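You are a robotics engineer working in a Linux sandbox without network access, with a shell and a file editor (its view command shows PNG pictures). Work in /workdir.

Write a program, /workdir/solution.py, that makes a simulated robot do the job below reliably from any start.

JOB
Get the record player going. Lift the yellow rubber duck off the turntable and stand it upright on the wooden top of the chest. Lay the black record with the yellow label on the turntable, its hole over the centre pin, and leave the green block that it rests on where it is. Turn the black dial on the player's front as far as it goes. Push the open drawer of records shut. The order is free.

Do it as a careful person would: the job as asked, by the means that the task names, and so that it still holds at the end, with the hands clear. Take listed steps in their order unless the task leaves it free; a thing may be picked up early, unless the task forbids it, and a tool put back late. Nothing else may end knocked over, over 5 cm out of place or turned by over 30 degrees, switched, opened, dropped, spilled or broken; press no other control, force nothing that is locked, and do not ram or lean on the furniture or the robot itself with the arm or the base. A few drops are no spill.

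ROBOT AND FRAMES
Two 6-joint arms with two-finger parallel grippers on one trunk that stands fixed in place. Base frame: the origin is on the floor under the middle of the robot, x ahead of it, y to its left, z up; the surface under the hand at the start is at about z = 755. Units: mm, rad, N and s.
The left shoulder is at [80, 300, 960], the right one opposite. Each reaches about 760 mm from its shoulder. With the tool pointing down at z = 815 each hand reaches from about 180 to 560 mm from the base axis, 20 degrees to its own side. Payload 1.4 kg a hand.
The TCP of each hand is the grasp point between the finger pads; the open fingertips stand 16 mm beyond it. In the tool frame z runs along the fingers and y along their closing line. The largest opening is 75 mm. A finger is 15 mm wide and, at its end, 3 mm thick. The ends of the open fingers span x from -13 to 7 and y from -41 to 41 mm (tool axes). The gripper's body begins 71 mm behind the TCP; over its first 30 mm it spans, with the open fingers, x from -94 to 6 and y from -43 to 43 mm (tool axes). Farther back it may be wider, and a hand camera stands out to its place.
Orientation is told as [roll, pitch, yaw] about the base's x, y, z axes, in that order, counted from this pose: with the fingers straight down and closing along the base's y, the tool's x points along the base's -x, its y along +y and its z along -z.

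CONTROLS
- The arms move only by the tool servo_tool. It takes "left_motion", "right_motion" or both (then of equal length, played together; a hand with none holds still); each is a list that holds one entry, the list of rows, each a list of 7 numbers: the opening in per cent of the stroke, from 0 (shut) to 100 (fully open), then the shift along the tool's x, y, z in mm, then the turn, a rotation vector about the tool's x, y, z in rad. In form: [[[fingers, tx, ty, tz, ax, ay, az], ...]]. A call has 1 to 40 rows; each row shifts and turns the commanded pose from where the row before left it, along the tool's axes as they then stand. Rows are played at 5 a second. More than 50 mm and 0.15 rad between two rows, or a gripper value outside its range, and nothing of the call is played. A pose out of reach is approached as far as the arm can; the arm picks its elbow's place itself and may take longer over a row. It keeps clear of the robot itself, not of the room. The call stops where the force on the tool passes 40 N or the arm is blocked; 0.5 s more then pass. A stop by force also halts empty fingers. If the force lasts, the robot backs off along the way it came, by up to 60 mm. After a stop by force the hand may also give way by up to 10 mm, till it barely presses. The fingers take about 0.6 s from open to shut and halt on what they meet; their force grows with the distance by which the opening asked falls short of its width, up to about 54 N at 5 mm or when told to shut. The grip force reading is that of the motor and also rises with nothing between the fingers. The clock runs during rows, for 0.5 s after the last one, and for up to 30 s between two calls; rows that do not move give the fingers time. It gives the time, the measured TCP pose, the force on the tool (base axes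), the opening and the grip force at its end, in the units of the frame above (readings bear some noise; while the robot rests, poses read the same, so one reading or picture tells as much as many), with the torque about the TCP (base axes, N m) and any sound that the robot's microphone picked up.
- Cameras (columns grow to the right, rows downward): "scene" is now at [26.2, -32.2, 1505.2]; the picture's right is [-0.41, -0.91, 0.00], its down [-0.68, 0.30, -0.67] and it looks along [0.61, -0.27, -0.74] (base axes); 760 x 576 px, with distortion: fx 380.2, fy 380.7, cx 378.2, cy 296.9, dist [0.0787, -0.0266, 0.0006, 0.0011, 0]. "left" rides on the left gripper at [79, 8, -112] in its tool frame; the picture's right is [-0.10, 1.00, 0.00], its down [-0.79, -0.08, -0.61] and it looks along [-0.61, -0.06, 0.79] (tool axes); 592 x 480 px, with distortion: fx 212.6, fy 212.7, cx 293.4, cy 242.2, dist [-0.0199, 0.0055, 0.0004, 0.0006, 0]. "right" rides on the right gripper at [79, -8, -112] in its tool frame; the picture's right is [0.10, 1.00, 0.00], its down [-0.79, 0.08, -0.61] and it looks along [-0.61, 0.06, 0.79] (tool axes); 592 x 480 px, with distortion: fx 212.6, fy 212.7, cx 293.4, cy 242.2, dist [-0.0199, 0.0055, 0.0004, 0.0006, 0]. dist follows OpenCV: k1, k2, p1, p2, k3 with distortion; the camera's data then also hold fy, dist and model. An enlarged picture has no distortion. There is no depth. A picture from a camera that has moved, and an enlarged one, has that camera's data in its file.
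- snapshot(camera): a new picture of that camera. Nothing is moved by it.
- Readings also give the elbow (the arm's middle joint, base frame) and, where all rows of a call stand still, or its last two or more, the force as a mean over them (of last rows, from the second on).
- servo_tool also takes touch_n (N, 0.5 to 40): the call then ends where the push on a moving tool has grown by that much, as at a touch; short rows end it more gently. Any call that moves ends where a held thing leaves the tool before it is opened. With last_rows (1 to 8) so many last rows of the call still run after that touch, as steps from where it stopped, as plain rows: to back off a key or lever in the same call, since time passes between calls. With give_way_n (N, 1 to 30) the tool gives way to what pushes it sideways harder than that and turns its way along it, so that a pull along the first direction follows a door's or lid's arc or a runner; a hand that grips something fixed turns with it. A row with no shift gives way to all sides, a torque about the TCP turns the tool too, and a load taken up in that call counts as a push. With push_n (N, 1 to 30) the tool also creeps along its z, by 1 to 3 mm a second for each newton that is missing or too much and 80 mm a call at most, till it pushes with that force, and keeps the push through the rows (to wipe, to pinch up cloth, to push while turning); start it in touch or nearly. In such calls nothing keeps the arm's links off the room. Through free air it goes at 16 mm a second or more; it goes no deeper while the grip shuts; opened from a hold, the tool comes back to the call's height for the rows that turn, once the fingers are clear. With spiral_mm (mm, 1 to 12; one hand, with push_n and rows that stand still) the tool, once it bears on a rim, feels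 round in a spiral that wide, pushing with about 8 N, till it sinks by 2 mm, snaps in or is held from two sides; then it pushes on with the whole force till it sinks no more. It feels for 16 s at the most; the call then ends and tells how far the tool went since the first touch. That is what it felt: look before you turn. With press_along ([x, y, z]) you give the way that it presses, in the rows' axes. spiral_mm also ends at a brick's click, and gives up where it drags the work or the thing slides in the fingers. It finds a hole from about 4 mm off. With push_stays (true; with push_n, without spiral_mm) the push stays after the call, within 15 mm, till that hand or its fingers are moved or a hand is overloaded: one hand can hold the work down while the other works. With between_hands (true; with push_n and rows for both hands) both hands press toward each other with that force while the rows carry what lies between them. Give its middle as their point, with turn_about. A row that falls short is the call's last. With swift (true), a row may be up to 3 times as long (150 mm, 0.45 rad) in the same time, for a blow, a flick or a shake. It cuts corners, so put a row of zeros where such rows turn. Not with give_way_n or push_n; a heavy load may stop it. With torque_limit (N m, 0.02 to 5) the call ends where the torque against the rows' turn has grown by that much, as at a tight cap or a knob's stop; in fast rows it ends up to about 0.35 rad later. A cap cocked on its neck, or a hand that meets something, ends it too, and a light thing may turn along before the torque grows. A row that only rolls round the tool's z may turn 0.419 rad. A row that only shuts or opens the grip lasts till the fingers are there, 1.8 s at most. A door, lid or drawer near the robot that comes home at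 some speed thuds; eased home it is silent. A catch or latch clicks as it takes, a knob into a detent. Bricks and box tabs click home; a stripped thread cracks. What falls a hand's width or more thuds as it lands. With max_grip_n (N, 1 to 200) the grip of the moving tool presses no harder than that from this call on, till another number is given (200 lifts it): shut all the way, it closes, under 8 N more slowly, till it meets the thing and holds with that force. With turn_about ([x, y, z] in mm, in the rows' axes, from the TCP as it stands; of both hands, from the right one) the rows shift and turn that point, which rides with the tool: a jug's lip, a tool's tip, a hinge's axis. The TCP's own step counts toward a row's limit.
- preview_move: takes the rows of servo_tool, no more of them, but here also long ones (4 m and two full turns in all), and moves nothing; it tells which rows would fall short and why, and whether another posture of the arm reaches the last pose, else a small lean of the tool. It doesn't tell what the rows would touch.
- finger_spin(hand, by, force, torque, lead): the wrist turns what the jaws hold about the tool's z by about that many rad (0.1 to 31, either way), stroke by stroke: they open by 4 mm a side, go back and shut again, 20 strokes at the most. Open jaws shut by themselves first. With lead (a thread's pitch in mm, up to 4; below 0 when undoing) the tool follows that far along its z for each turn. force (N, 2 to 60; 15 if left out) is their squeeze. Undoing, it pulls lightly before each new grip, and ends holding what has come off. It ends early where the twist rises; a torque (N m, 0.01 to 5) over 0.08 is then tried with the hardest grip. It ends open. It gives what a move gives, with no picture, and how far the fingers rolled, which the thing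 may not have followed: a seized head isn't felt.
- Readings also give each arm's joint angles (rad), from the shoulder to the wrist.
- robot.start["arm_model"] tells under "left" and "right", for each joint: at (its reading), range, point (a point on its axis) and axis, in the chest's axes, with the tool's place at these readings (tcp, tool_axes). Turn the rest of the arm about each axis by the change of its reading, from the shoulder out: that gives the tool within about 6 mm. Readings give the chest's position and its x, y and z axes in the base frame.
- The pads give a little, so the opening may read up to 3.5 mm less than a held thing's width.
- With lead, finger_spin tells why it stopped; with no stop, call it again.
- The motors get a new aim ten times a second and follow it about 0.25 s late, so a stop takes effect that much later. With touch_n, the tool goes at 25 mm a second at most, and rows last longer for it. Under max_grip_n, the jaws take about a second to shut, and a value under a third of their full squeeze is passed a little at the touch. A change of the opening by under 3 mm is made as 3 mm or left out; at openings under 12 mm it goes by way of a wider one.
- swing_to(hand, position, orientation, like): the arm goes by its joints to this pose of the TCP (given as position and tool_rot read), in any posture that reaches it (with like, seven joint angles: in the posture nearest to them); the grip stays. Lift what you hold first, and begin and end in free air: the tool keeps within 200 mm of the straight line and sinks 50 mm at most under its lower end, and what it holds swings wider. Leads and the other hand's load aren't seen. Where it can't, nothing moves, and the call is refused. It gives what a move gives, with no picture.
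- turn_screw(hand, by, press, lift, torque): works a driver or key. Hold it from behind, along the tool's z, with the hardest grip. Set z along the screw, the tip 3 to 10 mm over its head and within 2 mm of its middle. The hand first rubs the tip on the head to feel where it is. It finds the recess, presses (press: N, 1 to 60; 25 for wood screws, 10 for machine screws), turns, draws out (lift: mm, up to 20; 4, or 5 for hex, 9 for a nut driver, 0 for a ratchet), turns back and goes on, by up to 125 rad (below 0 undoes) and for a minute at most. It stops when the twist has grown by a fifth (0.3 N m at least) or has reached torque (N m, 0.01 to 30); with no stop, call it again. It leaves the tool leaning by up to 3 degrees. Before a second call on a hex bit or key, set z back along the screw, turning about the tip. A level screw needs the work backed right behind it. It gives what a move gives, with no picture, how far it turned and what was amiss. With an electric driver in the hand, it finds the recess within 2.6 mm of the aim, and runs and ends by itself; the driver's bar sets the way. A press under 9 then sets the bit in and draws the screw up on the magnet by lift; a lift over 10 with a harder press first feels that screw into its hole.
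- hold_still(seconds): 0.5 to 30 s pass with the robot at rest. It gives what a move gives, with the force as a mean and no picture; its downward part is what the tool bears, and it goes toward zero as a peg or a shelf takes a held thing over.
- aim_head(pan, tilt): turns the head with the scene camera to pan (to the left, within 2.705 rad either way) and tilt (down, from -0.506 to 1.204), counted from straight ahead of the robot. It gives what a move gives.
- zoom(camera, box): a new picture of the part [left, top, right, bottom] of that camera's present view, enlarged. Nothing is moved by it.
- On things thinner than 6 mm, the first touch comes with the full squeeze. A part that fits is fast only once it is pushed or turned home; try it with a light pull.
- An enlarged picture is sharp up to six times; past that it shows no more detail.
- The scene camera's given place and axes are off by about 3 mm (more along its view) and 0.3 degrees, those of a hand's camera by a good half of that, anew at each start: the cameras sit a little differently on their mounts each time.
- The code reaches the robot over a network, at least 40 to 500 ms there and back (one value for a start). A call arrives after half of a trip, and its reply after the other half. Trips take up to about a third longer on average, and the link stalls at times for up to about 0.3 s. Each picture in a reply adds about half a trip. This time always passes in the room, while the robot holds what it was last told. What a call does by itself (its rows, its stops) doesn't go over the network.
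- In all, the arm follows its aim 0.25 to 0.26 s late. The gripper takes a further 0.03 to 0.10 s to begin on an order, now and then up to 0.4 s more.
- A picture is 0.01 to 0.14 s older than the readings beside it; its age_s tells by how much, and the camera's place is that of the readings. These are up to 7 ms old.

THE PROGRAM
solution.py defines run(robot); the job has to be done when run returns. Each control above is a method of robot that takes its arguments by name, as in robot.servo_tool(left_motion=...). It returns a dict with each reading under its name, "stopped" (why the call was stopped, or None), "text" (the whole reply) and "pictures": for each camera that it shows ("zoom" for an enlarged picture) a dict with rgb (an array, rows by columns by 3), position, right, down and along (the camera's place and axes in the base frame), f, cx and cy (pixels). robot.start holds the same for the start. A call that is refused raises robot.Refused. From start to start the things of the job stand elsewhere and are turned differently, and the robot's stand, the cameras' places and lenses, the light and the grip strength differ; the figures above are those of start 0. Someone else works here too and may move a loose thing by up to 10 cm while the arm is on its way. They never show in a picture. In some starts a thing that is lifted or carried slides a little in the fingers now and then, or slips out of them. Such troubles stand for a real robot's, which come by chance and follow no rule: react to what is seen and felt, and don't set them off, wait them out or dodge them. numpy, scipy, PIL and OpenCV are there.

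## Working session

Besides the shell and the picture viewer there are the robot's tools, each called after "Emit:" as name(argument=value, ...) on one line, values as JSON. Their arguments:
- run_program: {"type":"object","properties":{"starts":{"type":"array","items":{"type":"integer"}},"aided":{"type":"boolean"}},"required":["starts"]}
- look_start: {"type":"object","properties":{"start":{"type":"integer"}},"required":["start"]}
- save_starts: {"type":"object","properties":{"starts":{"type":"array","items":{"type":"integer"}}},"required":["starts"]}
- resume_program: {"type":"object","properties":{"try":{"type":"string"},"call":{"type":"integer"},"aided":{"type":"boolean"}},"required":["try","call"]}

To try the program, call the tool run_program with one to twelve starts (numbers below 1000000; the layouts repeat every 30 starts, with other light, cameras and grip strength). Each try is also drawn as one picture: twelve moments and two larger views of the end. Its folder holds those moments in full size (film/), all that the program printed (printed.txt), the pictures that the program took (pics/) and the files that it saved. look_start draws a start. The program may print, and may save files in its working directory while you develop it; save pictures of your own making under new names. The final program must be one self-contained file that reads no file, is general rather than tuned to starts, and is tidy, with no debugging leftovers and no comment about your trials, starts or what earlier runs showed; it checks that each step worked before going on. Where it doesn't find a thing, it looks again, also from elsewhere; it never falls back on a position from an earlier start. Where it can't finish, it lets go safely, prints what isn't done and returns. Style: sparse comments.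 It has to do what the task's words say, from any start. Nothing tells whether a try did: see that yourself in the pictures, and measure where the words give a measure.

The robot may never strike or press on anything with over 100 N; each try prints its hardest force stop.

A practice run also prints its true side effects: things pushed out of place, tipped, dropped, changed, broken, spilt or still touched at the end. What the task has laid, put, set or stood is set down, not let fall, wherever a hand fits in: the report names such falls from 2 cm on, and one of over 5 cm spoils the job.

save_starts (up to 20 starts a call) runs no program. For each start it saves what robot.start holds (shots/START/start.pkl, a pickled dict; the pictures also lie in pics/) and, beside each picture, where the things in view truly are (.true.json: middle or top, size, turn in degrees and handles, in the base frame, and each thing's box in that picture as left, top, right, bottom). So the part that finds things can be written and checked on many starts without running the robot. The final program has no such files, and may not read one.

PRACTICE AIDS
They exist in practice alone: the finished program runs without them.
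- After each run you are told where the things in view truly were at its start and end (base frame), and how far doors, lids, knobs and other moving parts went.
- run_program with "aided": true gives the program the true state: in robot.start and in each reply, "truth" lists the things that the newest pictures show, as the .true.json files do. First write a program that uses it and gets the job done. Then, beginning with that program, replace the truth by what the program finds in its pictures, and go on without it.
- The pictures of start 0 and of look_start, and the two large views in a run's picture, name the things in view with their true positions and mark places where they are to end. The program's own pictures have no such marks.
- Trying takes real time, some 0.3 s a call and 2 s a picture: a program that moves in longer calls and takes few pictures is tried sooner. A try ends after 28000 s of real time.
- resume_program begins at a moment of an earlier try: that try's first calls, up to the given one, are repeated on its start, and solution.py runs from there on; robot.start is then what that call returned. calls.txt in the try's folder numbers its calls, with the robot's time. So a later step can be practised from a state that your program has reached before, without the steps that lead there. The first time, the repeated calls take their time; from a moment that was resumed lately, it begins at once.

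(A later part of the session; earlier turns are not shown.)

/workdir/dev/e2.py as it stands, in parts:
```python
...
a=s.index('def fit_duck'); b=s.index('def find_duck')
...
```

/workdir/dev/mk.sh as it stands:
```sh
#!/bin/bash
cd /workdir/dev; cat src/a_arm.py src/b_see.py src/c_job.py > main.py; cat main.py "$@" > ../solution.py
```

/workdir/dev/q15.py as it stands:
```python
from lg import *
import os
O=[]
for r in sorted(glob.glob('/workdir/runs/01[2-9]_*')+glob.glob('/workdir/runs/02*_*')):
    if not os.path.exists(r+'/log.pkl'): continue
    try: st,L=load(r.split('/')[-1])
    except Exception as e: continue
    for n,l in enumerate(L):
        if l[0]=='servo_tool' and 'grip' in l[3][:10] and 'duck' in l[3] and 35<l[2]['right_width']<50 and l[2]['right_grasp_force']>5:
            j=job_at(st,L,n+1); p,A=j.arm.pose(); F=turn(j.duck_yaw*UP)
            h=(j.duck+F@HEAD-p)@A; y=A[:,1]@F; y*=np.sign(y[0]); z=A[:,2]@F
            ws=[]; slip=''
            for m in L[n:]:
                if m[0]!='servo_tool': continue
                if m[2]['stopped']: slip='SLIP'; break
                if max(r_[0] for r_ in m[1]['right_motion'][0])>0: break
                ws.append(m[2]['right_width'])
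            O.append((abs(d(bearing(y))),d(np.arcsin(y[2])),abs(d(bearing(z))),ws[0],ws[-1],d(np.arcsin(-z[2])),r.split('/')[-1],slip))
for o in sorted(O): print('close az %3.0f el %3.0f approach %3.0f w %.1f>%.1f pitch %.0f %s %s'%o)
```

Emit:
run_program(starts=[130,131,132,133,134,136,140,142,143,144,145,146], aided=true)

```text
start 130: the program ran to its end; ended at 282 s after 129 calls; force stops 0; side effects: none; picture: runs/029_start130/film.png
truly, at the start (base frame, mm): rubber duck middle [567.0, 104.0, 885.0], turned 138.0 degrees; music chest top top [687.0, -111.0, 763.0], turned -84.0 degrees; valse record middle [581.0, -233.0, 824.0], turned 6.0 degrees; turntable top [604.0, 112.0, 847.0], turned -84.0 degrees; record player dial middle [475.0, -48.0, 803.0], turned to 0.0 degrees (shut 0.0, open 60.0); records drawer middle [547.0, 91.0, 635.0], slid to 70.0 (shut 0.0, open 299.0); block of soap middle [581.0, -233.0, 793.0], turned 6.0 degrees; turntable middle [604.0, 112.0, 842.0], turned to 0.0 degrees (shut 0.0, open 360.0); record player middle [608.0, 72.0, 806.0], turned -84.0 degrees; gavotte record middle [487.0, 180.0, 599.0], turned 108.0 degrees; tone arm middle [651.0, -39.0, 878.0], turned to -13.6 degrees (shut -14.0, open 0.0); cards drawer middle [663.0, -330.0, 635.0], slid to 0.0 (shut 0.0, open 299.0); tone arm pivot middle [705.0, -33.0, 862.0], turned to 0.0 degrees (shut 0.0, open 36.0); tango record middle [508.0, -9.0, 599.0], turned 14.0 degrees
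truly, at the end (base frame, mm): rubber duck middle [760.0, -348.0, 801.0], turned 176.0 degrees; music chest top top [687.0, -111.0, 763.0], turned -84.0 degrees; valse record middle [603.0, 112.0, 848.0], turned -65.0 degrees; turntable top [604.0, 112.0, 847.0], turned -71.0 degrees; record player dial middle [475.0, -48.0, 803.0], turned to 60.0 degrees (shut 0.0, open 60.0); records drawer middle [616.0, 99.0, 635.0], slid to -0.0 (shut 0.0, open 299.0); block of soap middle [581.0, -233.0, 793.0], turned 6.0 degrees; tone arm middle [651.0, -39.0, 878.0], turned to -13.7 degrees (shut -14.0, open 0.0); cards drawer middle [663.0, -330.0, 635.0], slid to 0.0 (shut 0.0, open 299.0); tone arm pivot middle [705.0, -33.0, 862.0], turned to 0.0 degrees (shut 0.0, open 36.0); record player middle [608.0, 72.0, 806.0], turned -84.0 degrees
truly, parts that move: record player dial turns from 0 (shut) to 60 (open) degrees: 0 at the start, 0 to 60 on the way, 60 at the end; records drawer slides from 0 (shut) to 299 (open) mm: 70 at the start, -0 to 70 on the way, -0 at the end; turntable turns from 0 (shut) to 360 (open) degrees: 0 at the start, -37.2 to 2207.3 on the way, 2207.3 at the end; tone arm turns from -14 (shut) to 0 (open) degrees: -13.6 at the start, -13.7 to -13.6 on the way, -13.7 at the end; cards drawer slides from 0 (shut) to 299 (open) mm: 0 at the start, 0 to 0 on the way, 0 at the end; tone arm pivot turns from 0 (shut) to 36 (open) degrees: 0 at the start, 0 to 0 on the way, 0 at the end; turntable turns from 0 (shut) to 360 (open) degrees: 0 at the start, -35 to 3.3 on the way, -35 at the end; candles drawer slides from 0 (shut) to 299 (open) mm: 0 at the start, 0 to 0 on the way, 0 at the end
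Done.

start 131: the program ran to its end; ended at 326 s after 139 calls; force stops 0; side effects: none; picture: runs/029_start131/film.png
truly, at the start (base frame, mm): rubber duck middle [673.0, -74.0, 879.0], turned 22.0 degrees; music chest top top [555.0, -223.0, 758.0], turned -141.0 degrees; valse record middle [395.0, -199.0, 819.0], turned -51.0 degrees; turntable top [698.0, -34.0, 842.0], turned -141.0 degrees; record player dial middle [494.0, -11.0, 798.0], turned to 0.0 degrees (shut 0.0, open 60.0); records drawer middle [651.0, 4.0, 629.0], slid to 70.0 (shut 0.0, open 299.0); block of soap middle [395.0, -199.0, 788.0], turned -51.0 degrees; tone arm middle [596.0, -155.0, 872.0], turned to -13.6 degrees (shut -14.0, open 0.0); tone arm pivot middle [630.0, -197.0, 857.0], turned to 0.0 degrees (shut 0.0, open 36.0); cards drawer middle [357.0, -321.0, 629.0], slid to 0.0 (shut 0.0, open 299.0); record player plug middle [690.0, -391.0, 858.0], turned -141.0 degrees; record player cord middle [687.0, -311.0, 775.0]; record player middle [667.0, -59.0, 800.0], turned -141.0 degrees; turntable middle [698.0, -34.0, 836.0], turned to 0.0 degrees (shut 0.0, open 360.0); maps drawer middle [357.0, -321.0, 477.0], slid to 0.0 (shut 0.0, open 299.0); java record middle [664.0, -167.0, 593.0], turned 145.0 degrees
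truly, at the end (base frame, mm): rubber duck middle [506.0, -371.0, 795.0], turned 4.0 degrees; music chest top top [555.0, -223.0, 758.0], turned -141.0 degrees; valse record middle [698.0, -34.0, 843.0], turned 94.0 degrees; turntable top [698.0, -34.0, 842.0], turned -56.0 degrees; record player dial middle [494.0, -11.0, 798.0], turned to 60.0 degrees (shut 0.0, open 60.0); records drawer middle [694.0, -51.0, 629.0], slid to -0.0 (shut 0.0, open 299.0); tone arm middle [596.0, -155.0, 872.0], turned to -13.7 degrees (shut -14.0, open 0.0); tone arm pivot middle [631.0, -197.0, 857.0], turned to 0.0 degrees (shut 0.0, open 36.0); turntable middle [698.0, -34.0, 836.0], turned to 5314.9 degrees (shut 0.0, open 360.0); record player plug middle [690.0, -391.0, 858.0], turned -141.0 degrees
truly, parts that move: record player dial turns from 0 (shut) to 60 (open) degrees: 0 at the start, 0 to 60 on the way, 60 at the end; records drawer slides from 0 (shut) to 299 (open) mm: 70 at the start, -0 to 70 on the way, -0 at the end; tone arm turns from -14 (shut) to 0 (open) degrees: -13.6 at the start, -13.7 to -13.6 on the way, -13.7 at the end; tone arm pivot turns from 0 (shut) to 36 (open) degrees: 0 at the start, 0 to 0 on the way, 0 at the end; cards drawer slides from 0 (shut) to 299 (open) mm: 0 at the start, 0 to 0 on the way, 0 at the end; turntable turns from 0 (shut) to 360 (open) degrees: 0 at the start, 0 to 5314.9 on the way, 5314.9 at the end; maps drawer slides from 0 (shut) to 299 (open) mm: 0 at the start, 0 to 0 on the way, 0 at the end; candles drawer slides from 0 (shut) to 299 (open) mm: 0 at the start, 0 to 0 on the way, 0 at the end
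Hitch: the hand has lost its load.
Done.

start 132: the program ran to its end; ended at 414 s after 159 calls; force stops 0; side effects: none; picture: runs/029_start132/film.png
truly, at the start (base frame, mm): rubber duck middle [772.0, -92.0, 887.0], turned -95.0 degrees; music chest top top [648.0, -270.0, 765.0], turned -131.0 degrees; valse record middle [487.0, -277.0, 826.0], turned -41.0 degrees; turntable top [754.0, -57.0, 849.0], turned -131.0 degrees; record player dial middle [549.0, -73.0, 805.0], turned to 0.0 degrees (shut 0.0, open 60.0); records drawer middle [700.0, -30.0, 636.0], slid to 70.0 (shut 0.0, open 299.0); block of soap middle [487.0, -277.0, 795.0], turned -41.0 degrees; cards drawer middle [472.0, -403.0, 636.0], slid to 0.0 (shut 0.0, open 299.0); tone arm middle [676.0, -195.0, 879.0], turned to -13.6 degrees (shut -14.0, open 0.0); tone arm pivot middle [718.0, -230.0, 864.0], turned to 0.0 degrees (shut 0.0, open 36.0); record player middle [728.0, -88.0, 807.0], turned -131.0 degrees; record player cord middle [795.0, -331.0, 782.0]; tango record middle [601.0, -70.0, 600.0], turned -33.0 degrees; maps drawer middle [472.0, -403.0, 484.0], slid to 0.0 (shut 0.0, open 299.0); record player plug middle [813.0, -410.0, 865.0], turned -131.0 degrees; turntable middle [754.0, -57.0, 843.0], turned to 0.0 degrees (shut 0.0, open 360.0)
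truly, at the end (base frame, mm): rubber duck middle [669.0, -422.0, 802.0], turned 156.0 degrees; music chest top top [648.0, -270.0, 765.0], turned -131.0 degrees; valse record middle [754.0, -57.0, 850.0], turned -69.0 degrees; turntable top [754.0, -57.0, 849.0], turned 80.0 degrees; record player dial middle [549.0, -73.0, 805.0], turned to 60.0 degrees (shut 0.0, open 60.0); records drawer middle [753.0, -75.0, 636.0], slid to -0.0 (shut 0.0, open 299.0); block of soap middle [487.0, -277.0, 795.0], turned -41.0 degrees; cards drawer middle [472.0, -403.0, 636.0], slid to 0.0 (shut 0.0, open 299.0); record player plug middle [813.0, -410.0, 865.0], turned -131.0 degrees; tone arm pivot middle [718.0, -230.0, 864.0], turned to 0.0 degrees (shut 0.0, open 36.0); tone arm middle [676.0, -195.0, 879.0], turned to -13.7 degrees (shut -14.0, open 0.0); record player cord middle [795.0, -331.0, 782.0]
truly, parts that move: record player dial turns from 0 (shut) to 60 (open) degrees: 0 at the start, 0 to 60 on the way, 60 at the end; records drawer slides from 0 (shut) to 299 (open) mm: 70 at the start, 0 to 70 on the way, -0 at the end; cards drawer slides from 0 (shut) to 299 (open) mm: 0 at the start, 0 to 0 on the way, 0 at the end; tone arm turns from -14 (shut) to 0 (open) degrees: -13.6 at the start, -13.7 to -13.6 on the way, -13.7 at the end; tone arm pivot turns from 0 (shut) to 36 (open) degrees: 0 at the start, 0 to 0 on the way, 0 at the end; maps drawer slides from 0 (shut) to 299 (open) mm: 0 at the start, 0 to 0 on the way, 0 at the end; turntable turns from 0 (shut) to 360 (open) degrees: 0 at the start, 0 to 2644.7 on the way, 2644.7 at the end; candles drawer slides from 0 (shut) to 299 (open) mm: 0 at the start, 0 to 0 on the way, 0 at the end
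Done.

start 133: the program ran to its end; ended at 456 s after 153 calls; force stops 0; side effects: none; picture: runs/029_start133/film.png
truly, at the start (base frame, mm): rubber duck middle [784.0, -55.0, 878.0], turned -134.0 degrees; music chest top top [648.0, -291.0, 756.0], turned -132.0 degrees; valse record middle [487.0, -294.0, 817.0], turned -42.0 degrees; turntable top [759.0, -82.0, 840.0], turned -132.0 degrees; record player dial middle [554.0, -92.0, 796.0], turned to 0.0 degrees (shut 0.0, open 60.0); records drawer middle [706.0, -52.0, 628.0], slid to 70.0 (shut 0.0, open 299.0); block of soap middle [487.0, -294.0, 786.0], turned -42.0 degrees; tone arm middle [678.0, -218.0, 870.0], turned to -13.6 degrees (shut -14.0, open 0.0); cards drawer middle [469.0, -421.0, 628.0], slid to 0.0 (shut 0.0, open 299.0); tone arm pivot middle [719.0, -254.0, 855.0], turned to 0.0 degrees (shut 0.0, open 36.0); record player middle [732.0, -111.0, 798.0], turned -132.0 degrees; tango record middle [606.0, -91.0, 591.0], turned -34.0 degrees; record player cord middle [793.0, -357.0, 773.0]; turntable middle [759.0, -82.0, 835.0], turned to -0.0 degrees (shut 0.0, open 360.0); maps drawer middle [469.0, -421.0, 476.0], slid to 0.0 (shut 0.0, open 299.0)
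truly, at the end (base frame, mm): rubber duck middle [636.0, -423.0, 794.0], turned 12.0 degrees; music chest top top [648.0, -291.0, 756.0], turned -132.0 degrees; valse record middle [759.0, -81.0, 841.0], turned -106.0 degrees; turntable top [759.0, -82.0, 840.0], turned -87.0 degrees; record player dial middle [554.0, -92.0, 796.0], turned to 60.0 degrees (shut 0.0, open 60.0); records drawer middle [758.0, -99.0, 628.0], slid to -0.0 (shut 0.0, open 299.0); block of soap middle [487.0, -294.0, 786.0], turned -42.0 degrees; cards drawer middle [469.0, -421.0, 628.0], slid to 0.0 (shut 0.0, open 299.0); record player plug middle [809.0, -436.0, 856.0], turned -132.0 degrees; tone arm pivot middle [719.0, -254.0, 855.0], turned to 0.0 degrees (shut 0.0, open 36.0); tone arm middle [678.0, -218.0, 871.0], turned to -13.7 degrees (shut -14.0, open 0.0); record player cord middle [793.0, -357.0, 773.0]
truly, parts that move: record player dial turns from 0 (shut) to 60 (open) degrees: 0 at the start, 0 to 60 on the way, 60 at the end; records drawer slides from 0 (shut) to 299 (open) mm: 70 at the start, 0 to 70 on the way, -0 at the end; tone arm turns from -14 (shut) to 0 (open) degrees: -13.6 at the start, -13.7 to -13.6 on the way, -13.7 at the end; cards drawer slides from 0 (shut) to 299 (open) mm: 0 at the start, 0 to 0 on the way, 0 at the end; tone arm pivot turns from 0 (shut) to 36 (open) degrees: 0 at the start, 0 to 0 on the way, 0 at the end; turntable turns from 0 (shut) to 360 (open) degrees: -0 at the start, -137.7 to 2497.2 on the way, 2497.2 at the end; maps drawer slides from 0 (shut) to 299 (open) mm: 0 at the start, 0 to 0 on the way, 0 at the end; candles drawer slides from 0 (shut) to 299 (open) mm: 0 at the start, 0 to 0 on the way, 0 at the end
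Done.

start 134: the program ran to its end; ended at 250 s after 131 calls; force stops 0; side effects: none; picture: runs/029_start134/film.png
truly, at the start (base frame, mm): rubber duck middle [761.0, -158.0, 881.0], turned -177.0 degrees; valse record middle [440.0, -324.0, 820.0], turned -46.0 degrees; turntable top [726.0, -130.0, 843.0], turned -136.0 degrees; record player dial middle [520.0, -126.0, 799.0], turned to 0.0 degrees (shut 0.0, open 60.0); records drawer middle [674.0, -97.0, 631.0], slid to 70.0 (shut 0.0, open 299.0); block of soap middle [440.0, -324.0, 789.0], turned -46.0 degrees; tone arm middle [636.0, -260.0, 874.0], turned to -13.6 degrees (shut -14.0, open 0.0); tone arm pivot middle [674.0, -299.0, 858.0], turned to 0.0 degrees (shut 0.0, open 36.0); cards drawer middle [413.0, -448.0, 631.0], slid to 0.0 (shut 0.0, open 299.0); record player middle [697.0, -158.0, 802.0], turned -136.0 degrees; turntable middle [726.0, -130.0, 838.0], turned to 0.0 degrees (shut 0.0, open 360.0); tango record middle [572.0, -128.0, 595.0], turned -38.0 degrees; record player plug middle [752.0, -487.0, 859.0], turned -136.0 degrees; java record middle [704.0, -265.0, 595.0], turned 150.0 degrees; maps drawer middle [413.0, -448.0, 479.0], slid to 0.0 (shut 0.0, open 299.0)
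truly, at the end (base frame, mm): rubber duck middle [595.0, -479.0, 797.0], turned -177.0 degrees; music chest top top [601.0, -332.0, 760.0], turned -136.0 degrees; valse record middle [726.0, -130.0, 844.0], turned 89.0 degrees; turntable top [726.0, -130.0, 843.0], turned -19.0 degrees; record player dial middle [520.0, -126.0, 799.0], turned to 60.0 degrees (shut 0.0, open 60.0); records drawer middle [723.0, -147.0, 631.0], slid to -0.0 (shut 0.0, open 299.0); block of soap middle [440.0, -324.0, 789.0], turned -46.0 degrees; record player plug middle [752.0, -487.0, 859.0], turned -136.0 degrees; tone arm pivot middle [674.0, -299.0, 858.0], turned to 0.0 degrees (shut 0.0, open 36.0); tone arm middle [636.0, -260.0, 874.0], turned to -13.7 degrees (shut -14.0, open 0.0); record player cord middle [741.0, -406.0, 776.0]; cards drawer middle [413.0, -448.0, 631.0], slid to 0.0 (shut 0.0, open 299.0)
truly, parts that move: record player dial turns from 0 (shut) to 60 (open) degrees: 0 at the start, 0 to 60 on the way, 60 at the end; records drawer slides from 0 (shut) to 299 (open) mm: 70 at the start, 0 to 70 on the way, -0 at the end; tone arm turns from -14 (shut) to 0 (open) degrees: -13.6 at the start, -13.7 to -13.6 on the way, -13.7 at the end; tone arm pivot turns from 0 (shut) to 36 (open) degrees: 0 at the start, 0 to 0 on the way, 0 at the end; cards drawer slides from 0 (shut) to 299 (open) mm: 0 at the start, 0 to 0 on the way, 0 at the end; turntable turns from 0 (shut) to 360 (open) degrees: 0 at the start, -1.5 to 4868.8 on the way, 4868.8 at the end; maps drawer slides from 0 (shut) to 299 (open) mm: 0 at the start, 0 to 0 on the way, 0 at the end; candles drawer slides from 0 (shut) to 299 (open) mm: 0 at the start, 0 to 0 on the way, 0 at the end
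Done.

start 136: the program ran to its end; ended at 284 s after 118 calls; force stops 0; side effects: none; picture: runs/029_start136/film.png
truly, at the start (base frame, mm): rubber duck middle [728.0, -205.0, 879.0], turned -39.0 degrees; valse record middle [448.0, -325.0, 818.0], turned -51.0 degrees; turntable top [751.0, -159.0, 841.0], turned -141.0 degrees; record player dial middle [547.0, -136.0, 797.0], turned to 0.0 degrees (shut 0.0, open 60.0); records drawer middle [703.0, -122.0, 629.0], slid to 70.0 (shut 0.0, open 299.0); block of soap middle [448.0, -325.0, 787.0], turned -51.0 degrees; tone arm middle [649.0, -280.0, 871.0], turned to -13.6 degrees (shut -14.0, open 0.0); tone arm pivot middle [683.0, -323.0, 856.0], turned to 0.0 degrees (shut 0.0, open 36.0); cards drawer middle [410.0, -446.0, 629.0], slid to 0.0 (shut 0.0, open 299.0); record player middle [720.0, -184.0, 799.0], turned -141.0 degrees; turntable middle [751.0, -159.0, 836.0], turned to -0.0 degrees (shut 0.0, open 360.0); tango record middle [598.0, -143.0, 592.0], turned -43.0 degrees; record player plug middle [743.0, -517.0, 857.0], turned -141.0 degrees; maps drawer middle [410.0, -446.0, 477.0], slid to 0.0 (shut 0.0, open 299.0); java record middle [716.0, -292.0, 592.0], turned 145.0 degrees
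truly, at the end (base frame, mm): rubber duck middle [544.0, -480.0, 795.0], turned -31.0 degrees; music chest top top [608.0, -348.0, 757.0], turned -141.0 degrees; valse record middle [751.0, -159.0, 842.0], turned 17.0 degrees; turntable top [751.0, -159.0, 841.0], turned -92.0 degrees; record player dial middle [547.0, -136.0, 797.0], turned to 60.0 degrees (shut 0.0, open 60.0); records drawer middle [747.0, -177.0, 629.0], slid to -0.0 (shut 0.0, open 299.0); record player plug middle [743.0, -517.0, 857.0], turned -141.0 degrees; block of soap middle [448.0, -325.0, 787.0], turned -51.0 degrees; tone arm pivot middle [683.0, -323.0, 856.0], turned to 0.0 degrees (shut 0.0, open 36.0); tone arm middle [649.0, -280.0, 872.0], turned to -13.7 degrees (shut -14.0, open 0.0); record player cord middle [740.0, -436.0, 774.0]; cards drawer middle [410.0, -446.0, 629.0], slid to 0.0 (shut 0.0, open 299.0)
truly, parts that move: record player dial turns from 0 (shut) to 60 (open) degrees: 0 at the start, 0 to 60 on the way, 60 at the end; records drawer slides from 0 (shut) to 299 (open) mm: 70 at the start, 0 to 70 on the way, -0 at the end; tone arm turns from -14 (shut) to 0 (open) degrees: -13.6 at the start, -13.7 to -13.6 on the way, -13.7 at the end; tone arm pivot turns from 0 (shut) to 36 (open) degrees: 0 at the start, 0 to 0 on the way, 0 at the end; cards drawer slides from 0 (shut) to 299 (open) mm: 0 at the start, 0 to 0 on the way, 0 at the end; turntable turns from 0 (shut) to 360 (open) degrees: -0 at the start, -0 to 2940.1 on the way, 2940.1 at the end; maps drawer slides from 0 (shut) to 299 (open) mm: 0 at the start, 0 to 0 on the way, 0 at the end; candles drawer slides from 0 (shut) to 299 (open) mm: 0 at the start, 0 to 0 on the way, 0 at the end
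Done.

start 140: the program ran to its end; ended at 291 s after 136 calls; force stops 0; side effects: none; picture: runs/029_start140/film.png
truly, at the start (base frame, mm): rubber duck middle [709.0, -110.0, 887.0], turned 50.0 degrees; music chest top top [652.0, -320.0, 766.0], turned -132.0 degrees; valse record middle [491.0, -322.0, 827.0], turned -42.0 degrees; turntable top [764.0, -111.0, 850.0], turned -132.0 degrees; record player dial middle [559.0, -120.0, 806.0], turned to 0.0 degrees (shut 0.0, open 60.0); records drawer middle [711.0, -82.0, 637.0], slid to 70.0 (shut 0.0, open 299.0); block of soap middle [491.0, -322.0, 796.0], turned -42.0 degrees; tone arm middle [682.0, -247.0, 880.0], turned to -13.6 degrees (shut -14.0, open 0.0); cards drawer middle [472.0, -448.0, 637.0], slid to 0.0 (shut 0.0, open 299.0); tone arm pivot middle [723.0, -283.0, 865.0], turned to 0.0 degrees (shut 0.0, open 36.0); record player middle [737.0, -141.0, 808.0], turned -132.0 degrees; tango record middle [611.0, -119.0, 601.0], turned -34.0 degrees; turntable middle [764.0, -111.0, 844.0], turned to -0.0 degrees (shut 0.0, open 360.0); record player cord middle [796.0, -387.0, 783.0]; maps drawer middle [472.0, -448.0, 485.0], slid to 0.0 (shut 0.0, open 299.0); record player plug middle [812.0, -466.0, 866.0], turned -132.0 degrees
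truly, at the end (base frame, mm): rubber duck middle [631.0, -450.0, 803.0], turned 5.0 degrees; music chest top top [652.0, -320.0, 766.0], turned -132.0 degrees; valse record middle [764.0, -111.0, 851.0], turned -31.0 degrees; turntable top [764.0, -111.0, 850.0], turned 179.0 degrees; record player dial middle [559.0, -120.0, 806.0], turned to 60.0 degrees (shut 0.0, open 60.0); records drawer middle [763.0, -129.0, 637.0], slid to -0.0 (shut 0.0, open 299.0); block of soap middle [491.0, -322.0, 796.0], turned -42.0 degrees; cards drawer middle [472.0, -448.0, 637.0], slid to 0.0 (shut 0.0, open 299.0); record player plug middle [812.0, -466.0, 866.0], turned -132.0 degrees; tone arm pivot middle [723.0, -283.0, 865.0], turned to 0.0 degrees (shut 0.0, open 36.0); tone arm middle [682.0, -247.0, 880.0], turned to -13.7 degrees (shut -14.0, open 0.0); record player cord middle [796.0, -387.0, 783.0]
truly, parts that move: record player dial turns from 0 (shut) to 60 (open) degrees: 0 at the start, 0 to 60 on the way, 60 at the end; records drawer slides from 0 (shut) to 299 (open) mm: 70 at the start, -0 to 70 on the way, -0 at the end; tone arm turns from -14 (shut) to 0 (open) degrees: -13.6 at the start, -13.7 to -13.6 on the way, -13.7 at the end; cards drawer slides from 0 (shut) to 299 (open) mm: 0 at the start, 0 to 0 on the way, 0 at the end; tone arm pivot turns from 0 (shut) to 36 (open) degrees: 0 at the start, 0 to 0 on the way, 0 at the end; turntable turns from 0 (shut) to 360 (open) degrees: -0 at the start, -1.6 to 2324.3 on the way, 2324.3 at the end; maps drawer slides from 0 (shut) to 299 (open) mm: 0 at the start, 0 to 0 on the way, 0 at the end; candles drawer slides from 0 (shut) to 299 (open) mm: 0 at the start, 0 to 0 on the way, 0 at the end
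Done.

start 142: the program ran to its end; ended at 319 s after 134 calls; force stops 0; side effects: none; picture: runs/029_start142/film.png
truly, at the start (base frame, mm): rubber duck middle [736.0, -123.0, 881.0], turned 138.0 degrees; music chest top top [639.0, -277.0, 759.0], turned -136.0 degrees; valse record middle [478.0, -267.0, 820.0], turned -46.0 degrees; turntable top [765.0, -76.0, 843.0], turned -136.0 degrees; record player dial middle [560.0, -71.0, 799.0], turned to 0.0 degrees (shut 0.0, open 60.0); records drawer middle [714.0, -43.0, 631.0], slid to 70.0 (shut 0.0, open 299.0); block of soap middle [478.0, -267.0, 789.0], turned -46.0 degrees; cards drawer middle [450.0, -392.0, 631.0], slid to 0.0 (shut 0.0, open 299.0); tone arm middle [674.0, -205.0, 874.0], turned to -13.6 degrees (shut -14.0, open 0.0); tone arm pivot middle [712.0, -244.0, 858.0], turned to 0.0 degrees (shut 0.0, open 36.0); record player cord middle [778.0, -353.0, 776.0]; record player middle [736.0, -104.0, 802.0], turned -136.0 degrees; record player plug middle [788.0, -433.0, 859.0], turned -136.0 degrees; maps drawer middle [450.0, -392.0, 479.0], slid to 0.0 (shut 0.0, open 299.0); tango record middle [612.0, -73.0, 595.0], turned -38.0 degrees; turntable middle [765.0, -76.0, 838.0], turned to -0.0 degrees (shut 0.0, open 360.0)
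truly, at the end (base frame, mm): rubber duck middle [653.0, -405.0, 797.0], turned 161.0 degrees; music chest top top [639.0, -277.0, 759.0], turned -136.0 degrees; valse record middle [765.0, -76.0, 844.0], turned -62.0 degrees; turntable top [765.0, -76.0, 843.0], turned -166.0 degrees; record player dial middle [560.0, -71.0, 799.0], turned to 60.0 degrees (shut 0.0, open 60.0); records drawer middle [763.0, -93.0, 631.0], slid to -0.0 (shut 0.0, open 299.0); block of soap middle [478.0, -267.0, 789.0], turned -46.0 degrees; record player plug middle [788.0, -433.0, 859.0], turned -136.0 degrees; cards drawer middle [450.0, -392.0, 631.0], slid to 0.0 (shut 0.0, open 299.0); tone arm pivot middle [712.0, -244.0, 858.0], turned to 0.0 degrees (shut 0.0, open 36.0); record player cord middle [778.0, -353.0, 776.0]; tone arm middle [674.0, -205.0, 874.0], turned to -13.7 degrees (shut -14.0, open 0.0)
truly, parts that move: record player dial turns from 0 (shut) to 60 (open) degrees: 0 at the start, 0 to 60 on the way, 60 at the end; records drawer slides from 0 (shut) to 299 (open) mm: 70 at the start, 0 to 70 on the way, -0 at the end; cards drawer slides from 0 (shut) to 299 (open) mm: 0 at the start, 0 to 0 on the way, 0 at the end; tone arm turns from -14 (shut) to 0 (open) degrees: -13.6 at the start, -13.7 to -13.6 on the way, -13.7 at the end; tone arm pivot turns from 0 (shut) to 36 (open) degrees: 0 at the start, 0 to 0 on the way, 0 at the end; maps drawer slides from 0 (shut) to 299 (open) mm: 0 at the start, 0 to 0 on the way, 0 at the end; turntable turns from 0 (shut) to 360 (open) degrees: -0 at the start, -14.5 to 2474 on the way, 2474 at the end; candles drawer slides from 0 (shut) to 299 (open) mm: 0 at the start, 0 to 0 on the way, 0 at the end
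Done.

start 143: the program ran to its end; ended at 298 s after 131 calls; force stops 0; side effects: none; picture: runs/029_start143/film.png
truly, at the start (base frame, mm): rubber duck middle [719.0, -113.0, 873.0], turned 127.0 degrees; music chest top top [621.0, -285.0, 752.0], turned -134.0 degrees; valse record middle [460.0, -282.0, 812.0], turned -44.0 degrees; turntable top [740.0, -80.0, 835.0], turned -134.0 degrees; record player dial middle [535.0, -82.0, 791.0], turned to 0.0 degrees (shut 0.0, open 60.0); records drawer middle [688.0, -49.0, 623.0], slid to 70.0 (shut 0.0, open 299.0); block of soap middle [460.0, -282.0, 781.0], turned -44.0 degrees; tone arm middle [654.0, -213.0, 866.0], turned to -13.6 degrees (shut -14.0, open 0.0)
truly, at the end (base frame, mm): rubber duck middle [616.0, -436.0, 789.0], turned 166.0 degrees; music chest top top [621.0, -285.0, 752.0], turned -134.0 degrees; valse record middle [740.0, -80.0, 836.0], turned -57.0 degrees; turntable top [740.0, -80.0, 835.0], turned -131.0 degrees; record player dial middle [535.0, -82.0, 791.0], turned to 60.0 degrees (shut 0.0, open 60.0); records drawer middle [738.0, -98.0, 623.0], slid to -0.0 (shut 0.0, open 299.0); tone arm middle [654.0, -213.0, 866.0], turned to -13.7 degrees (shut -14.0, open 0.0); tone arm pivot middle [693.0, -251.0, 850.0], turned to 0.0 degrees (shut 0.0, open 36.0)
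truly, parts that move: record player dial turns from 0 (shut) to 60 (open) degrees: 0 at the start, 0 to 60 on the way, 60 at the end; records drawer slides from 0 (shut) to 299 (open) mm: 70 at the start, -0 to 70 on the way, -0 at the end; tone arm turns from -14 (shut) to 0 (open) degrees: -13.6 at the start, -13.7 to -13.6 on the way, -13.7 at the end; cards drawer slides from 0 (shut) to 299 (open) mm: 0 at the start, 0 to 0 on the way, 0 at the end; tone arm pivot turns from 0 (shut) to 36 (open) degrees: 0 at the start, 0 to 0 on the way, 0 at the end; turntable turns from 0 (shut) to 360 (open) degrees: -0 at the start, -33.3 to 2213.8 on the way, 2213.8 at the end; candles drawer slides from 0 (shut) to 299 (open) mm: 0 at the start, 0 to 0 on the way, 0 at the end; maps drawer slides from 0 (shut) to 299 (open) mm: 0 at the start, 0 to 0 on the way, 0 at the end
Done.

start 144: the program ran to its end; ended at 338 s after 143 calls; force stops 0; side effects: none; picture: runs/029_start144/film.png
truly, at the start (base frame, mm): rubber duck middle [730.0, -187.0, 878.0], turned 48.0 degrees; valse record middle [451.0, -395.0, 817.0], turned -51.0 degrees; turntable top [754.0, -230.0, 840.0], turned -141.0 degrees; record player dial middle [549.0, -207.0, 796.0], turned to 0.0 degrees (shut 0.0, open 60.0); records drawer middle [706.0, -192.0, 628.0], slid to 70.0 (shut 0.0, open 299.0); block of soap middle [451.0, -395.0, 786.0], turned -51.0 degrees; tone arm middle [651.0, -351.0, 870.0], turned to -13.6 degrees (shut -14.0, open 0.0); cards drawer middle [412.0, -517.0, 628.0], slid to 0.0 (shut 0.0, open 299.0); record player middle [722.0, -255.0, 798.0], turned -141.0 degrees; turntable middle [754.0, -230.0, 835.0], turned to -0.0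 degrees (shut 0.0, open 360.0); tango record middle [601.0, -214.0, 591.0], turned -43.0 degrees; record player cord middle [742.0, -507.0, 773.0]; java record middle [719.0, -363.0, 591.0], turned 145.0 degrees; record player plug middle [745.0, -588.0, 856.0], turned -141.0 degrees
truly, at the end (base frame, mm): rubber duck middle [594.0, -570.0, 794.0], turned 162.0 degrees; music chest top top [610.0, -419.0, 756.0], turned -141.0 degrees; valse record middle [754.0, -230.0, 841.0], turned 95.0 degrees; turntable top [754.0, -230.0, 840.0], turned 76.0 degrees; record player dial middle [549.0, -207.0, 796.0], turned to 60.0 degrees (shut 0.0, open 60.0); records drawer middle [749.0, -247.0, 628.0], slid to -0.0 (shut 0.0, open 299.0)
truly, parts that move: record player dial turns from 0 (shut) to 60 (open) degrees: 0 at the start, 0 to 60 on the way, 60 at the end; records drawer slides from 0 (shut) to 299 (open) mm: 70 at the start, 0 to 70 on the way, -0 at the end; tone arm turns from -14 (shut) to 0 (open) degrees: -13.6 at the start, -13.7 to -13.6 on the way, -13.7 at the end; cards drawer slides from 0 (shut) to 299 (open) mm: 0 at the start, 0 to 0 on the way, 0 at the end; turntable turns from 0 (shut) to 360 (open) degrees: -0 at the start, -93.5 to 2023.5 on the way, 2023.5 at the end; tone arm pivot turns from 0 (shut) to 36 (open) degrees: 0 at the start, 0 to 0 on the way, 0 at the end; candles drawer slides from 0 (shut) to 299 (open) mm: 0 at the start, 0 to 0 on the way, 0 at the end; maps drawer slides from 0 (shut) to 299 (open) mm: 0 at the start, 0 to 0 on the way, 0 at the end
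Done.

start 145: the program ran to its end; ended at 232 s after 114 calls; force stops 0; side effects: none; picture: runs/029_start145/film.png
truly, at the start (base frame, mm): rubber duck middle [719.0, -94.0, 889.0], turned -120.0 degrees; music chest top top [631.0, -261.0, 767.0], turned -129.0 degrees; valse record middle [470.0, -271.0, 828.0], turned -39.0 degrees; turntable top [732.0, -46.0, 851.0], turned -129.0 degrees; record player dial middle [527.0, -66.0, 807.0], turned to 0.0 degrees (shut 0.0, open 60.0); records drawer middle [677.0, -20.0, 639.0], slid to 70.0 (shut 0.0, open 299.0); block of soap middle [470.0, -271.0, 797.0], turned -39.0 degrees; cards drawer middle [457.0, -398.0, 639.0], slid to 0.0 (shut 0.0, open 299.0); tone arm middle [657.0, -186.0, 881.0], turned to -13.6 degrees (shut -14.0, open 0.0); tone arm pivot middle [699.0, -220.0, 866.0], turned to 0.0 degrees (shut 0.0, open 36.0); record player middle [706.0, -77.0, 809.0], turned -129.0 degrees; record player cord middle [778.0, -320.0, 784.0]; record player plug middle [798.0, -398.0, 867.0], turned -129.0 degrees; tango record middle [579.0, -62.0, 602.0], turned -31.0 degrees; maps drawer middle [457.0, -398.0, 487.0], slid to 0.0 (shut 0.0, open 299.0); turntable middle [732.0, -46.0, 846.0], turned to -0.0 degrees (shut 0.0, open 360.0)
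truly, at the end (base frame, mm): rubber duck middle [640.0, -400.0, 805.0], turned -130.0 degrees; music chest top top [631.0, -261.0, 767.0], turned -129.0 degrees; valse record middle [732.0, -47.0, 852.0], turned 113.0 degrees; turntable top [732.0, -46.0, 851.0], turned 4.0 degrees; record player dial middle [527.0, -66.0, 807.0], turned to 60.0 degrees (shut 0.0, open 60.0); records drawer middle [731.0, -64.0, 639.0], slid to -0.0 (shut 0.0, open 299.0); tone arm middle [657.0, -186.0, 882.0], turned to -13.7 degrees (shut -14.0, open 0.0); tone arm pivot middle [699.0, -220.0, 866.0], turned to 0.0 degrees (shut 0.0, open 36.0); turntable middle [732.0, -46.0, 846.0], turned to 4907.0 degrees (shut 0.0, open 360.0); block of soap middle [470.0, -271.0, 797.0], turned -39.0 degrees; record player middle [706.0, -77.0, 809.0], turned -129.0 degrees
truly, parts that move: record player dial turns from 0 (shut) to 60 (open) degrees: 0 at the start, 0 to 60 on the way, 60 at the end; records drawer slides from 0 (shut) to 299 (open) mm: 70 at the start, -0 to 70 on the way, -0 at the end; cards drawer slides from 0 (shut) to 299 (open) mm: 0 at the start, 0 to 0 on the way, 0 at the end; tone arm turns from -14 (shut) to 0 (open) degrees: -13.6 at the start, -13.7 to -13.6 on the way, -13.7 at the end; tone arm pivot turns from 0 (shut) to 36 (open) degrees: 0 at the start, 0 to 0 on the way, 0 at the end; maps drawer slides from 0 (shut) to 299 (open) mm: 0 at the start, 0 to 0 on the way, 0 at the end; turntable turns from 0 (shut) to 360 (open) degrees: -0 at the start, -1.3 to 4907 on the way, 4907 at the end; candles drawer slides from 0 (shut) to 299 (open) mm: 0 at the start, 0 to 0 on the way, 0 at the end
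Done.

start 146: the program ran to its end; ended at 298 s after 133 calls; force stops 0; side effects: none; picture: runs/029_start146/film.png
truly, at the start (base frame, mm): rubber duck middle [711.0, -88.0, 876.0], turned 101.0 degrees; valse record middle [452.0, -332.0, 815.0], turned -44.0 degrees; turntable top [730.0, -127.0, 838.0], turned -134.0 degrees; record player dial middle [524.0, -132.0, 794.0], turned to 0.0 degrees (shut 0.0, open 60.0); records drawer middle [678.0, -97.0, 626.0], slid to 70.0 (shut 0.0, open 299.0); block of soap middle [452.0, -332.0, 784.0], turned -44.0 degrees; tone arm middle [645.0, -261.0, 868.0], turned to -13.6 degrees (shut -14.0, open 0.0); tone arm pivot middle [685.0, -298.0, 853.0], turned to 0.0 degrees (shut 0.0, open 36.0); cards drawer middle [430.0, -458.0, 626.0], slid to 0.0 (shut 0.0, open 299.0); record player middle [702.0, -156.0, 796.0], turned -134.0 degrees; turntable middle [730.0, -127.0, 833.0], turned to -0.0 degrees (shut 0.0, open 360.0); tango record middle [576.0, -132.0, 589.0], turned -36.0 degrees; record player plug middle [769.0, -483.0, 854.0], turned -134.0 degrees; java record middle [713.0, -264.0, 589.0], turned 152.0 degrees; maps drawer middle [430.0, -458.0, 474.0], slid to 0.0 (shut 0.0, open 299.0)
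truly, at the end (base frame, mm): rubber duck middle [631.0, -459.0, 792.0], turned 178.0 degrees; music chest top top [613.0, -334.0, 754.0], turned -134.0 degrees; valse record middle [731.0, -127.0, 839.0], turned -130.0 degrees; turntable top [730.0, -127.0, 838.0], turned 176.0 degrees; record player dial middle [525.0, -132.0, 794.0], turned to 60.0 degrees (shut 0.0, open 60.0); records drawer middle [728.0, -145.0, 626.0], slid to -0.0 (shut 0.0, open 299.0); block of soap middle [452.0, -332.0, 784.0], turned -44.0 degrees; cards drawer middle [430.0, -458.0, 626.0], slid to 0.0 (shut 0.0, open 299.0); tone arm middle [645.0, -261.0, 869.0], turned to -13.7 degrees (shut -14.0, open 0.0); tone arm pivot middle [685.0, -298.0, 853.0], turned to 0.0 degrees (shut 0.0, open 36.0); record player plug middle [769.0, -483.0, 854.0], turned -134.0 degrees; maps drawer middle [430.0, -458.0, 474.0], slid to 0.0 (shut 0.0, open 299.0); record player cord middle [756.0, -403.0, 771.0]
truly, parts that move: record player dial turns from 0 (shut) to 60 (open) degrees: 0 at the start, 0 to 60 on the way, 60 at the end; records drawer slides from 0 (shut) to 299 (open) mm: 70 at the start, 0 to 70 on the way, -0 at the end; tone arm turns from -14 (shut) to 0 (open) degrees: -13.6 at the start, -13.7 to -13.6 on the way, -13.7 at the end; tone arm pivot turns from 0 (shut) to 36 (open) degrees: 0 at the start, 0 to 0 on the way, 0 at the end; cards drawer slides from 0 (shut) to 299 (open) mm: 0 at the start, 0 to 0 on the way, 0 at the end; turntable turns from 0 (shut) to 360 (open) degrees: -0 at the start, -62 to 2258.4 on the way, 2258.4 at the end; maps drawer slides from 0 (shut) to 299 (open) mm: 0 at the start, 0 to 0 on the way, 0 at the end; candles drawer slides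 from 0 (shut) to 299 (open) mm: 0 at the start, 0 to 0 on the way, 0 at the end
Done.
```

```bash
cd /workdir/dev; grep -B12 -A8 "Hitch" /workdir/runs/029_start131/dev.txt | grep -vE "^fit_player|^learn" | cut -c1-230; grep -E "^survey|helpful" /workdir/runs/029_start131/dev.txt | cut -c1-100; python q15.py | grep -E " 02[789]_"
```

```text
fit_duck 0.92 [44.9 14.7 85.3] 164 
best the duck 7
  #33 t84 line<reach_for_duck<pick_duck< 3 p [ 65.4  11.8 181.4] F [14 -5 -2] T [ -6 -13   7] w 74.8 0 q [ 32  88  91  48 143 -20]  
  #34 snapshot right sight_player<sight_duck<reach_ 
fit_duck 0.92 [45.4 14.5 85.5] 163 
  #35 t87 line<reach_for_duck<pick_duck< 8 p [ 29.9  18.  139.7] F [10 -3 -2] T [1 7 4] w 74.8 0 q [ 34 112  63  51 144 -19]  
  #36 t90 grip<pick_duck<move_duck<attem 1 p [ 30.3  18.6 136.6] F [-8  4  1] T [ 2 -7  3] w 41.5 20 q [ 34 113  62  52 144 -18]  
  #37 t92 line<pick_duck<move_duck<attem 3 p [ 39.8  18.  172.8] F [ 9 -4 -3] T [ 2 11  3] w 27.0 0 q [ 33 111  52  66 144 -18] stopped in row 3 (right hand): the held thing left the tool; the commanded pose is now the measured on
Hitch: the hand has lost its load.
  #38 t94 grip<recover<attempt 3 p [ 37.2  18.8 187.1] F [ 3 -1 -1] T [0 2 1] w 51.9 0 q [ 33 111  47  68 144 -18]  
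  #39 t98 park<survey<attempt 12 p [308.4  95.2 216.4] F [-7  4  2] T [-3 -2  1] w 51.9 0 q [  0  29 160  60 157   0]  
  #40 snapshot scene scan<survey<attempt  TRUE duck [ 30  17 121] y172 t0
  #41 zoom scene scan<survey<attempt 
find_label 0.94 [338.3 -58.8  61.4] n [0.3 0.3] 
  #42 zoom scene spot_record<spot_things<scan<s 
find_label 0.92 [339.9 -60.3  62.5] n [ 0.1 -0.2] 
survey duck [44.4 14.8 84.9] 164 record [340.  -60.4  62.7] n [ 0.1 -0.2] drawer 70.0 [2.2s]
survey duck [44.3 14.8 84.8] 164 record [339.8 -60.   62. ] n [ 0.1 -0.1] drawer 0.5 [3.2s]
helpful_turn 0 [1.3s]
survey duck [30.1 15.9 84.9] 173 record [339.9 -60.3  62.5] n [ 0.1 -0.2] drawer 0.5 [2.7s]
helpful_turn -60 [31.8s]
survey duck [34.3  0.1 84.9] 145 record [339.8 -60.   62. ] n [ 0.2 -0.2] drawer 0.5 [2.6s]
helpful_turn 0 [1.2s]
survey duck [360.3 143.4   0.9] 146 record [339.2 -58.8  59.9] n [0.1 0.1] drawer 0.5 [2.1s]
survey duck [360.3 143.4   0.9] 146 record [-0.8  0.  85. ] n [-0.   0.1] drawer 0.5 [1.8s]
survey duck [360.3 143.3   0.9] 146 record [-0.2  1.  85. ] n [-0.   0.1] drawer 0.5 [2.3s]
close az   5 el -11 approach  99 w 46.9>46.5 pitch 17 027_start124 
close az  14 el  -6 approach 106 w 47.9>47.9 pitch 17 027_start123 
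close az  46 el   6 approach  42 w 45.8>45.5 pitch 16 028_start137 
close az  70 el  11 approach  14 w 41.2>41.2 pitch 26 029_start131 
close az  71 el -15 approach  45 w 40.6>40.6 pitch 59 028_start138 
close az  71 el -16 approach  45 w 40.7>40.7 pitch 56 028_start135 
close az  75 el   6 approach  12 w 41.9>41.9 pitch 23 027_start128 
close az  75 el  -6 approach 168 w 41.6>41.6 pitch 23 028_start124 
close az  76 el  -6 approach  16 w 41.2>41.2 pitch 16 027_start120 
close az  76 el  -6 approach 169 w 40.4>40.3 pitch 29 029_start132 
close az  77 el -21 approach  26 w 40.4>40.4 pitch 29 028_start125 
close az  77 el -17 approach  19 w 39.6>40.0 pitch 18 027_start1048 
close az  77 el  -5 approach 170 w 42.2>42.2 pitch 29 027_start127 
close az  77 el -21 approach  25 w 40.0>40.0 pitch 29 027_start125 
close az  78 el  -0 approach 168 w 42.2>42.2 pitch 32 027_start126 
close az  78 el  -6 approach 170 w 42.2>41.9 pitch 20 029_start134 
close az  79 el  -5 approach 171 w 41.6>41.6 pitch 31 029_start130 
close az  79 el -16 approach  18 w 39.0>39.0 pitch 23 029_start136 
close az  79 el  -4 approach 173 w 41.8>41.8 pitch 50 028_start149 
close az  79 el   4 approach   7 w 41.5>41.5 pitch 41 029_start131 SLIP
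close az  80 el   0 approach 170 w 41.8>41.8 pitch 17 029_start142 
close az  80 el   0 approach 170 w 42.0>42.0 pitch 26 029_start145 
close az  81 el  -0 approach   9 w 42.3>42.3 pitch 50 028_start141 
close az  82 el   0 approach 172 w 42.1>41.9 pitch 20 027_start22 
close az  85 el -11 approach  10 w 41.2>40.0 pitch 20 029_start133 
close az  85 el   0 approach 174 w 42.2>42.2 pitch 50 027_start122 
close az  85 el -17 approach  11 w 40.0>40.0 pitch 21 027_start121 
close az  85 el  -1 approach 176 w 41.9>41.9 pitch 25 029_start146 
close az  87 el  -0 approach   3 w 41.4>41.4 pitch 17 028_start129 
close az  88 el  -0 approach   3 w 42.1>41.9 pitch 49 028_start147 
close az  88 el  -0 approach 179 w 42.4>42.4 pitch 29 029_start144 
close az  89 el  -0 approach 179 w 42.0>42.0 pitch 23 029_start143 
close az  89 el  -0 approach 179 w 42.2>42.2 pitch 50 028_start122 
close az  90 el  -0 approach   0 w 41.1>41.1 pitch 23 029_start140 
```

```bash
cd /workdir/dev; cp -r src src_v7; ./mk.sh; cd ..; awk 'length>120' solution.py; wc -l solution.py; grep -nE "truth|open\(|pickle|print|#" solution.py | grep -v -- "-----"; python - <<'EOF'
import ast,re,collections
s=open('/workdir/solution.py').read(); t=ast.parse(s)
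w=collections.Counter(re.findall(r'[A-Za-z_]\w*',s))
names=[n.name for n in ast.walk(t) if isinstance(n,(ast.FunctionDef,ast.ClassDef))]+[n.id for n in ast.walk(t) if isinstance(n,ast.Name) and isinstance(n.ctx,ast.Store)]+[a.asname or a.name for n in ast.walk(t) if isinstance(n,(ast.Import,ast.ImportFrom)) for a in n.names]
print('unused',{n for n in names if w[n]<2})
for f in ast.walk(t):
    if isinstance(f,ast.FunctionDef):
        st={n.id for n in ast.walk(f) if isinstance(n,ast.Name) and isinstance(n.ctx,ast.Store)}|{a.arg for a in f.args.args}; ld={n.id for n in ast.walk(f) if isinstance(n,ast.Name) and isinstance(n.ctx,ast.Load)}
        if st-ld-{'_','self'}: print(f.name,st-ld-{'_','self'})
EOF
```

```text
1596 solution.py
774:    # The tags of the drawers below look like this one farther out, so the first match counts.
1004:        # Tool moves cannot steer the wrist across the arm's own base axis.
1178:        # A pad that meets the beak at a slant twists the duck out of the grip.
1567:            print(f'Hitch: {hitch}.')
1592:        print(f'Stopped: {hitch}.')
1596:    print('Not done: ' + '; '.join(complaints) + '.' if complaints else 'Done.')
unused {'run', 'RIGHT'}
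```

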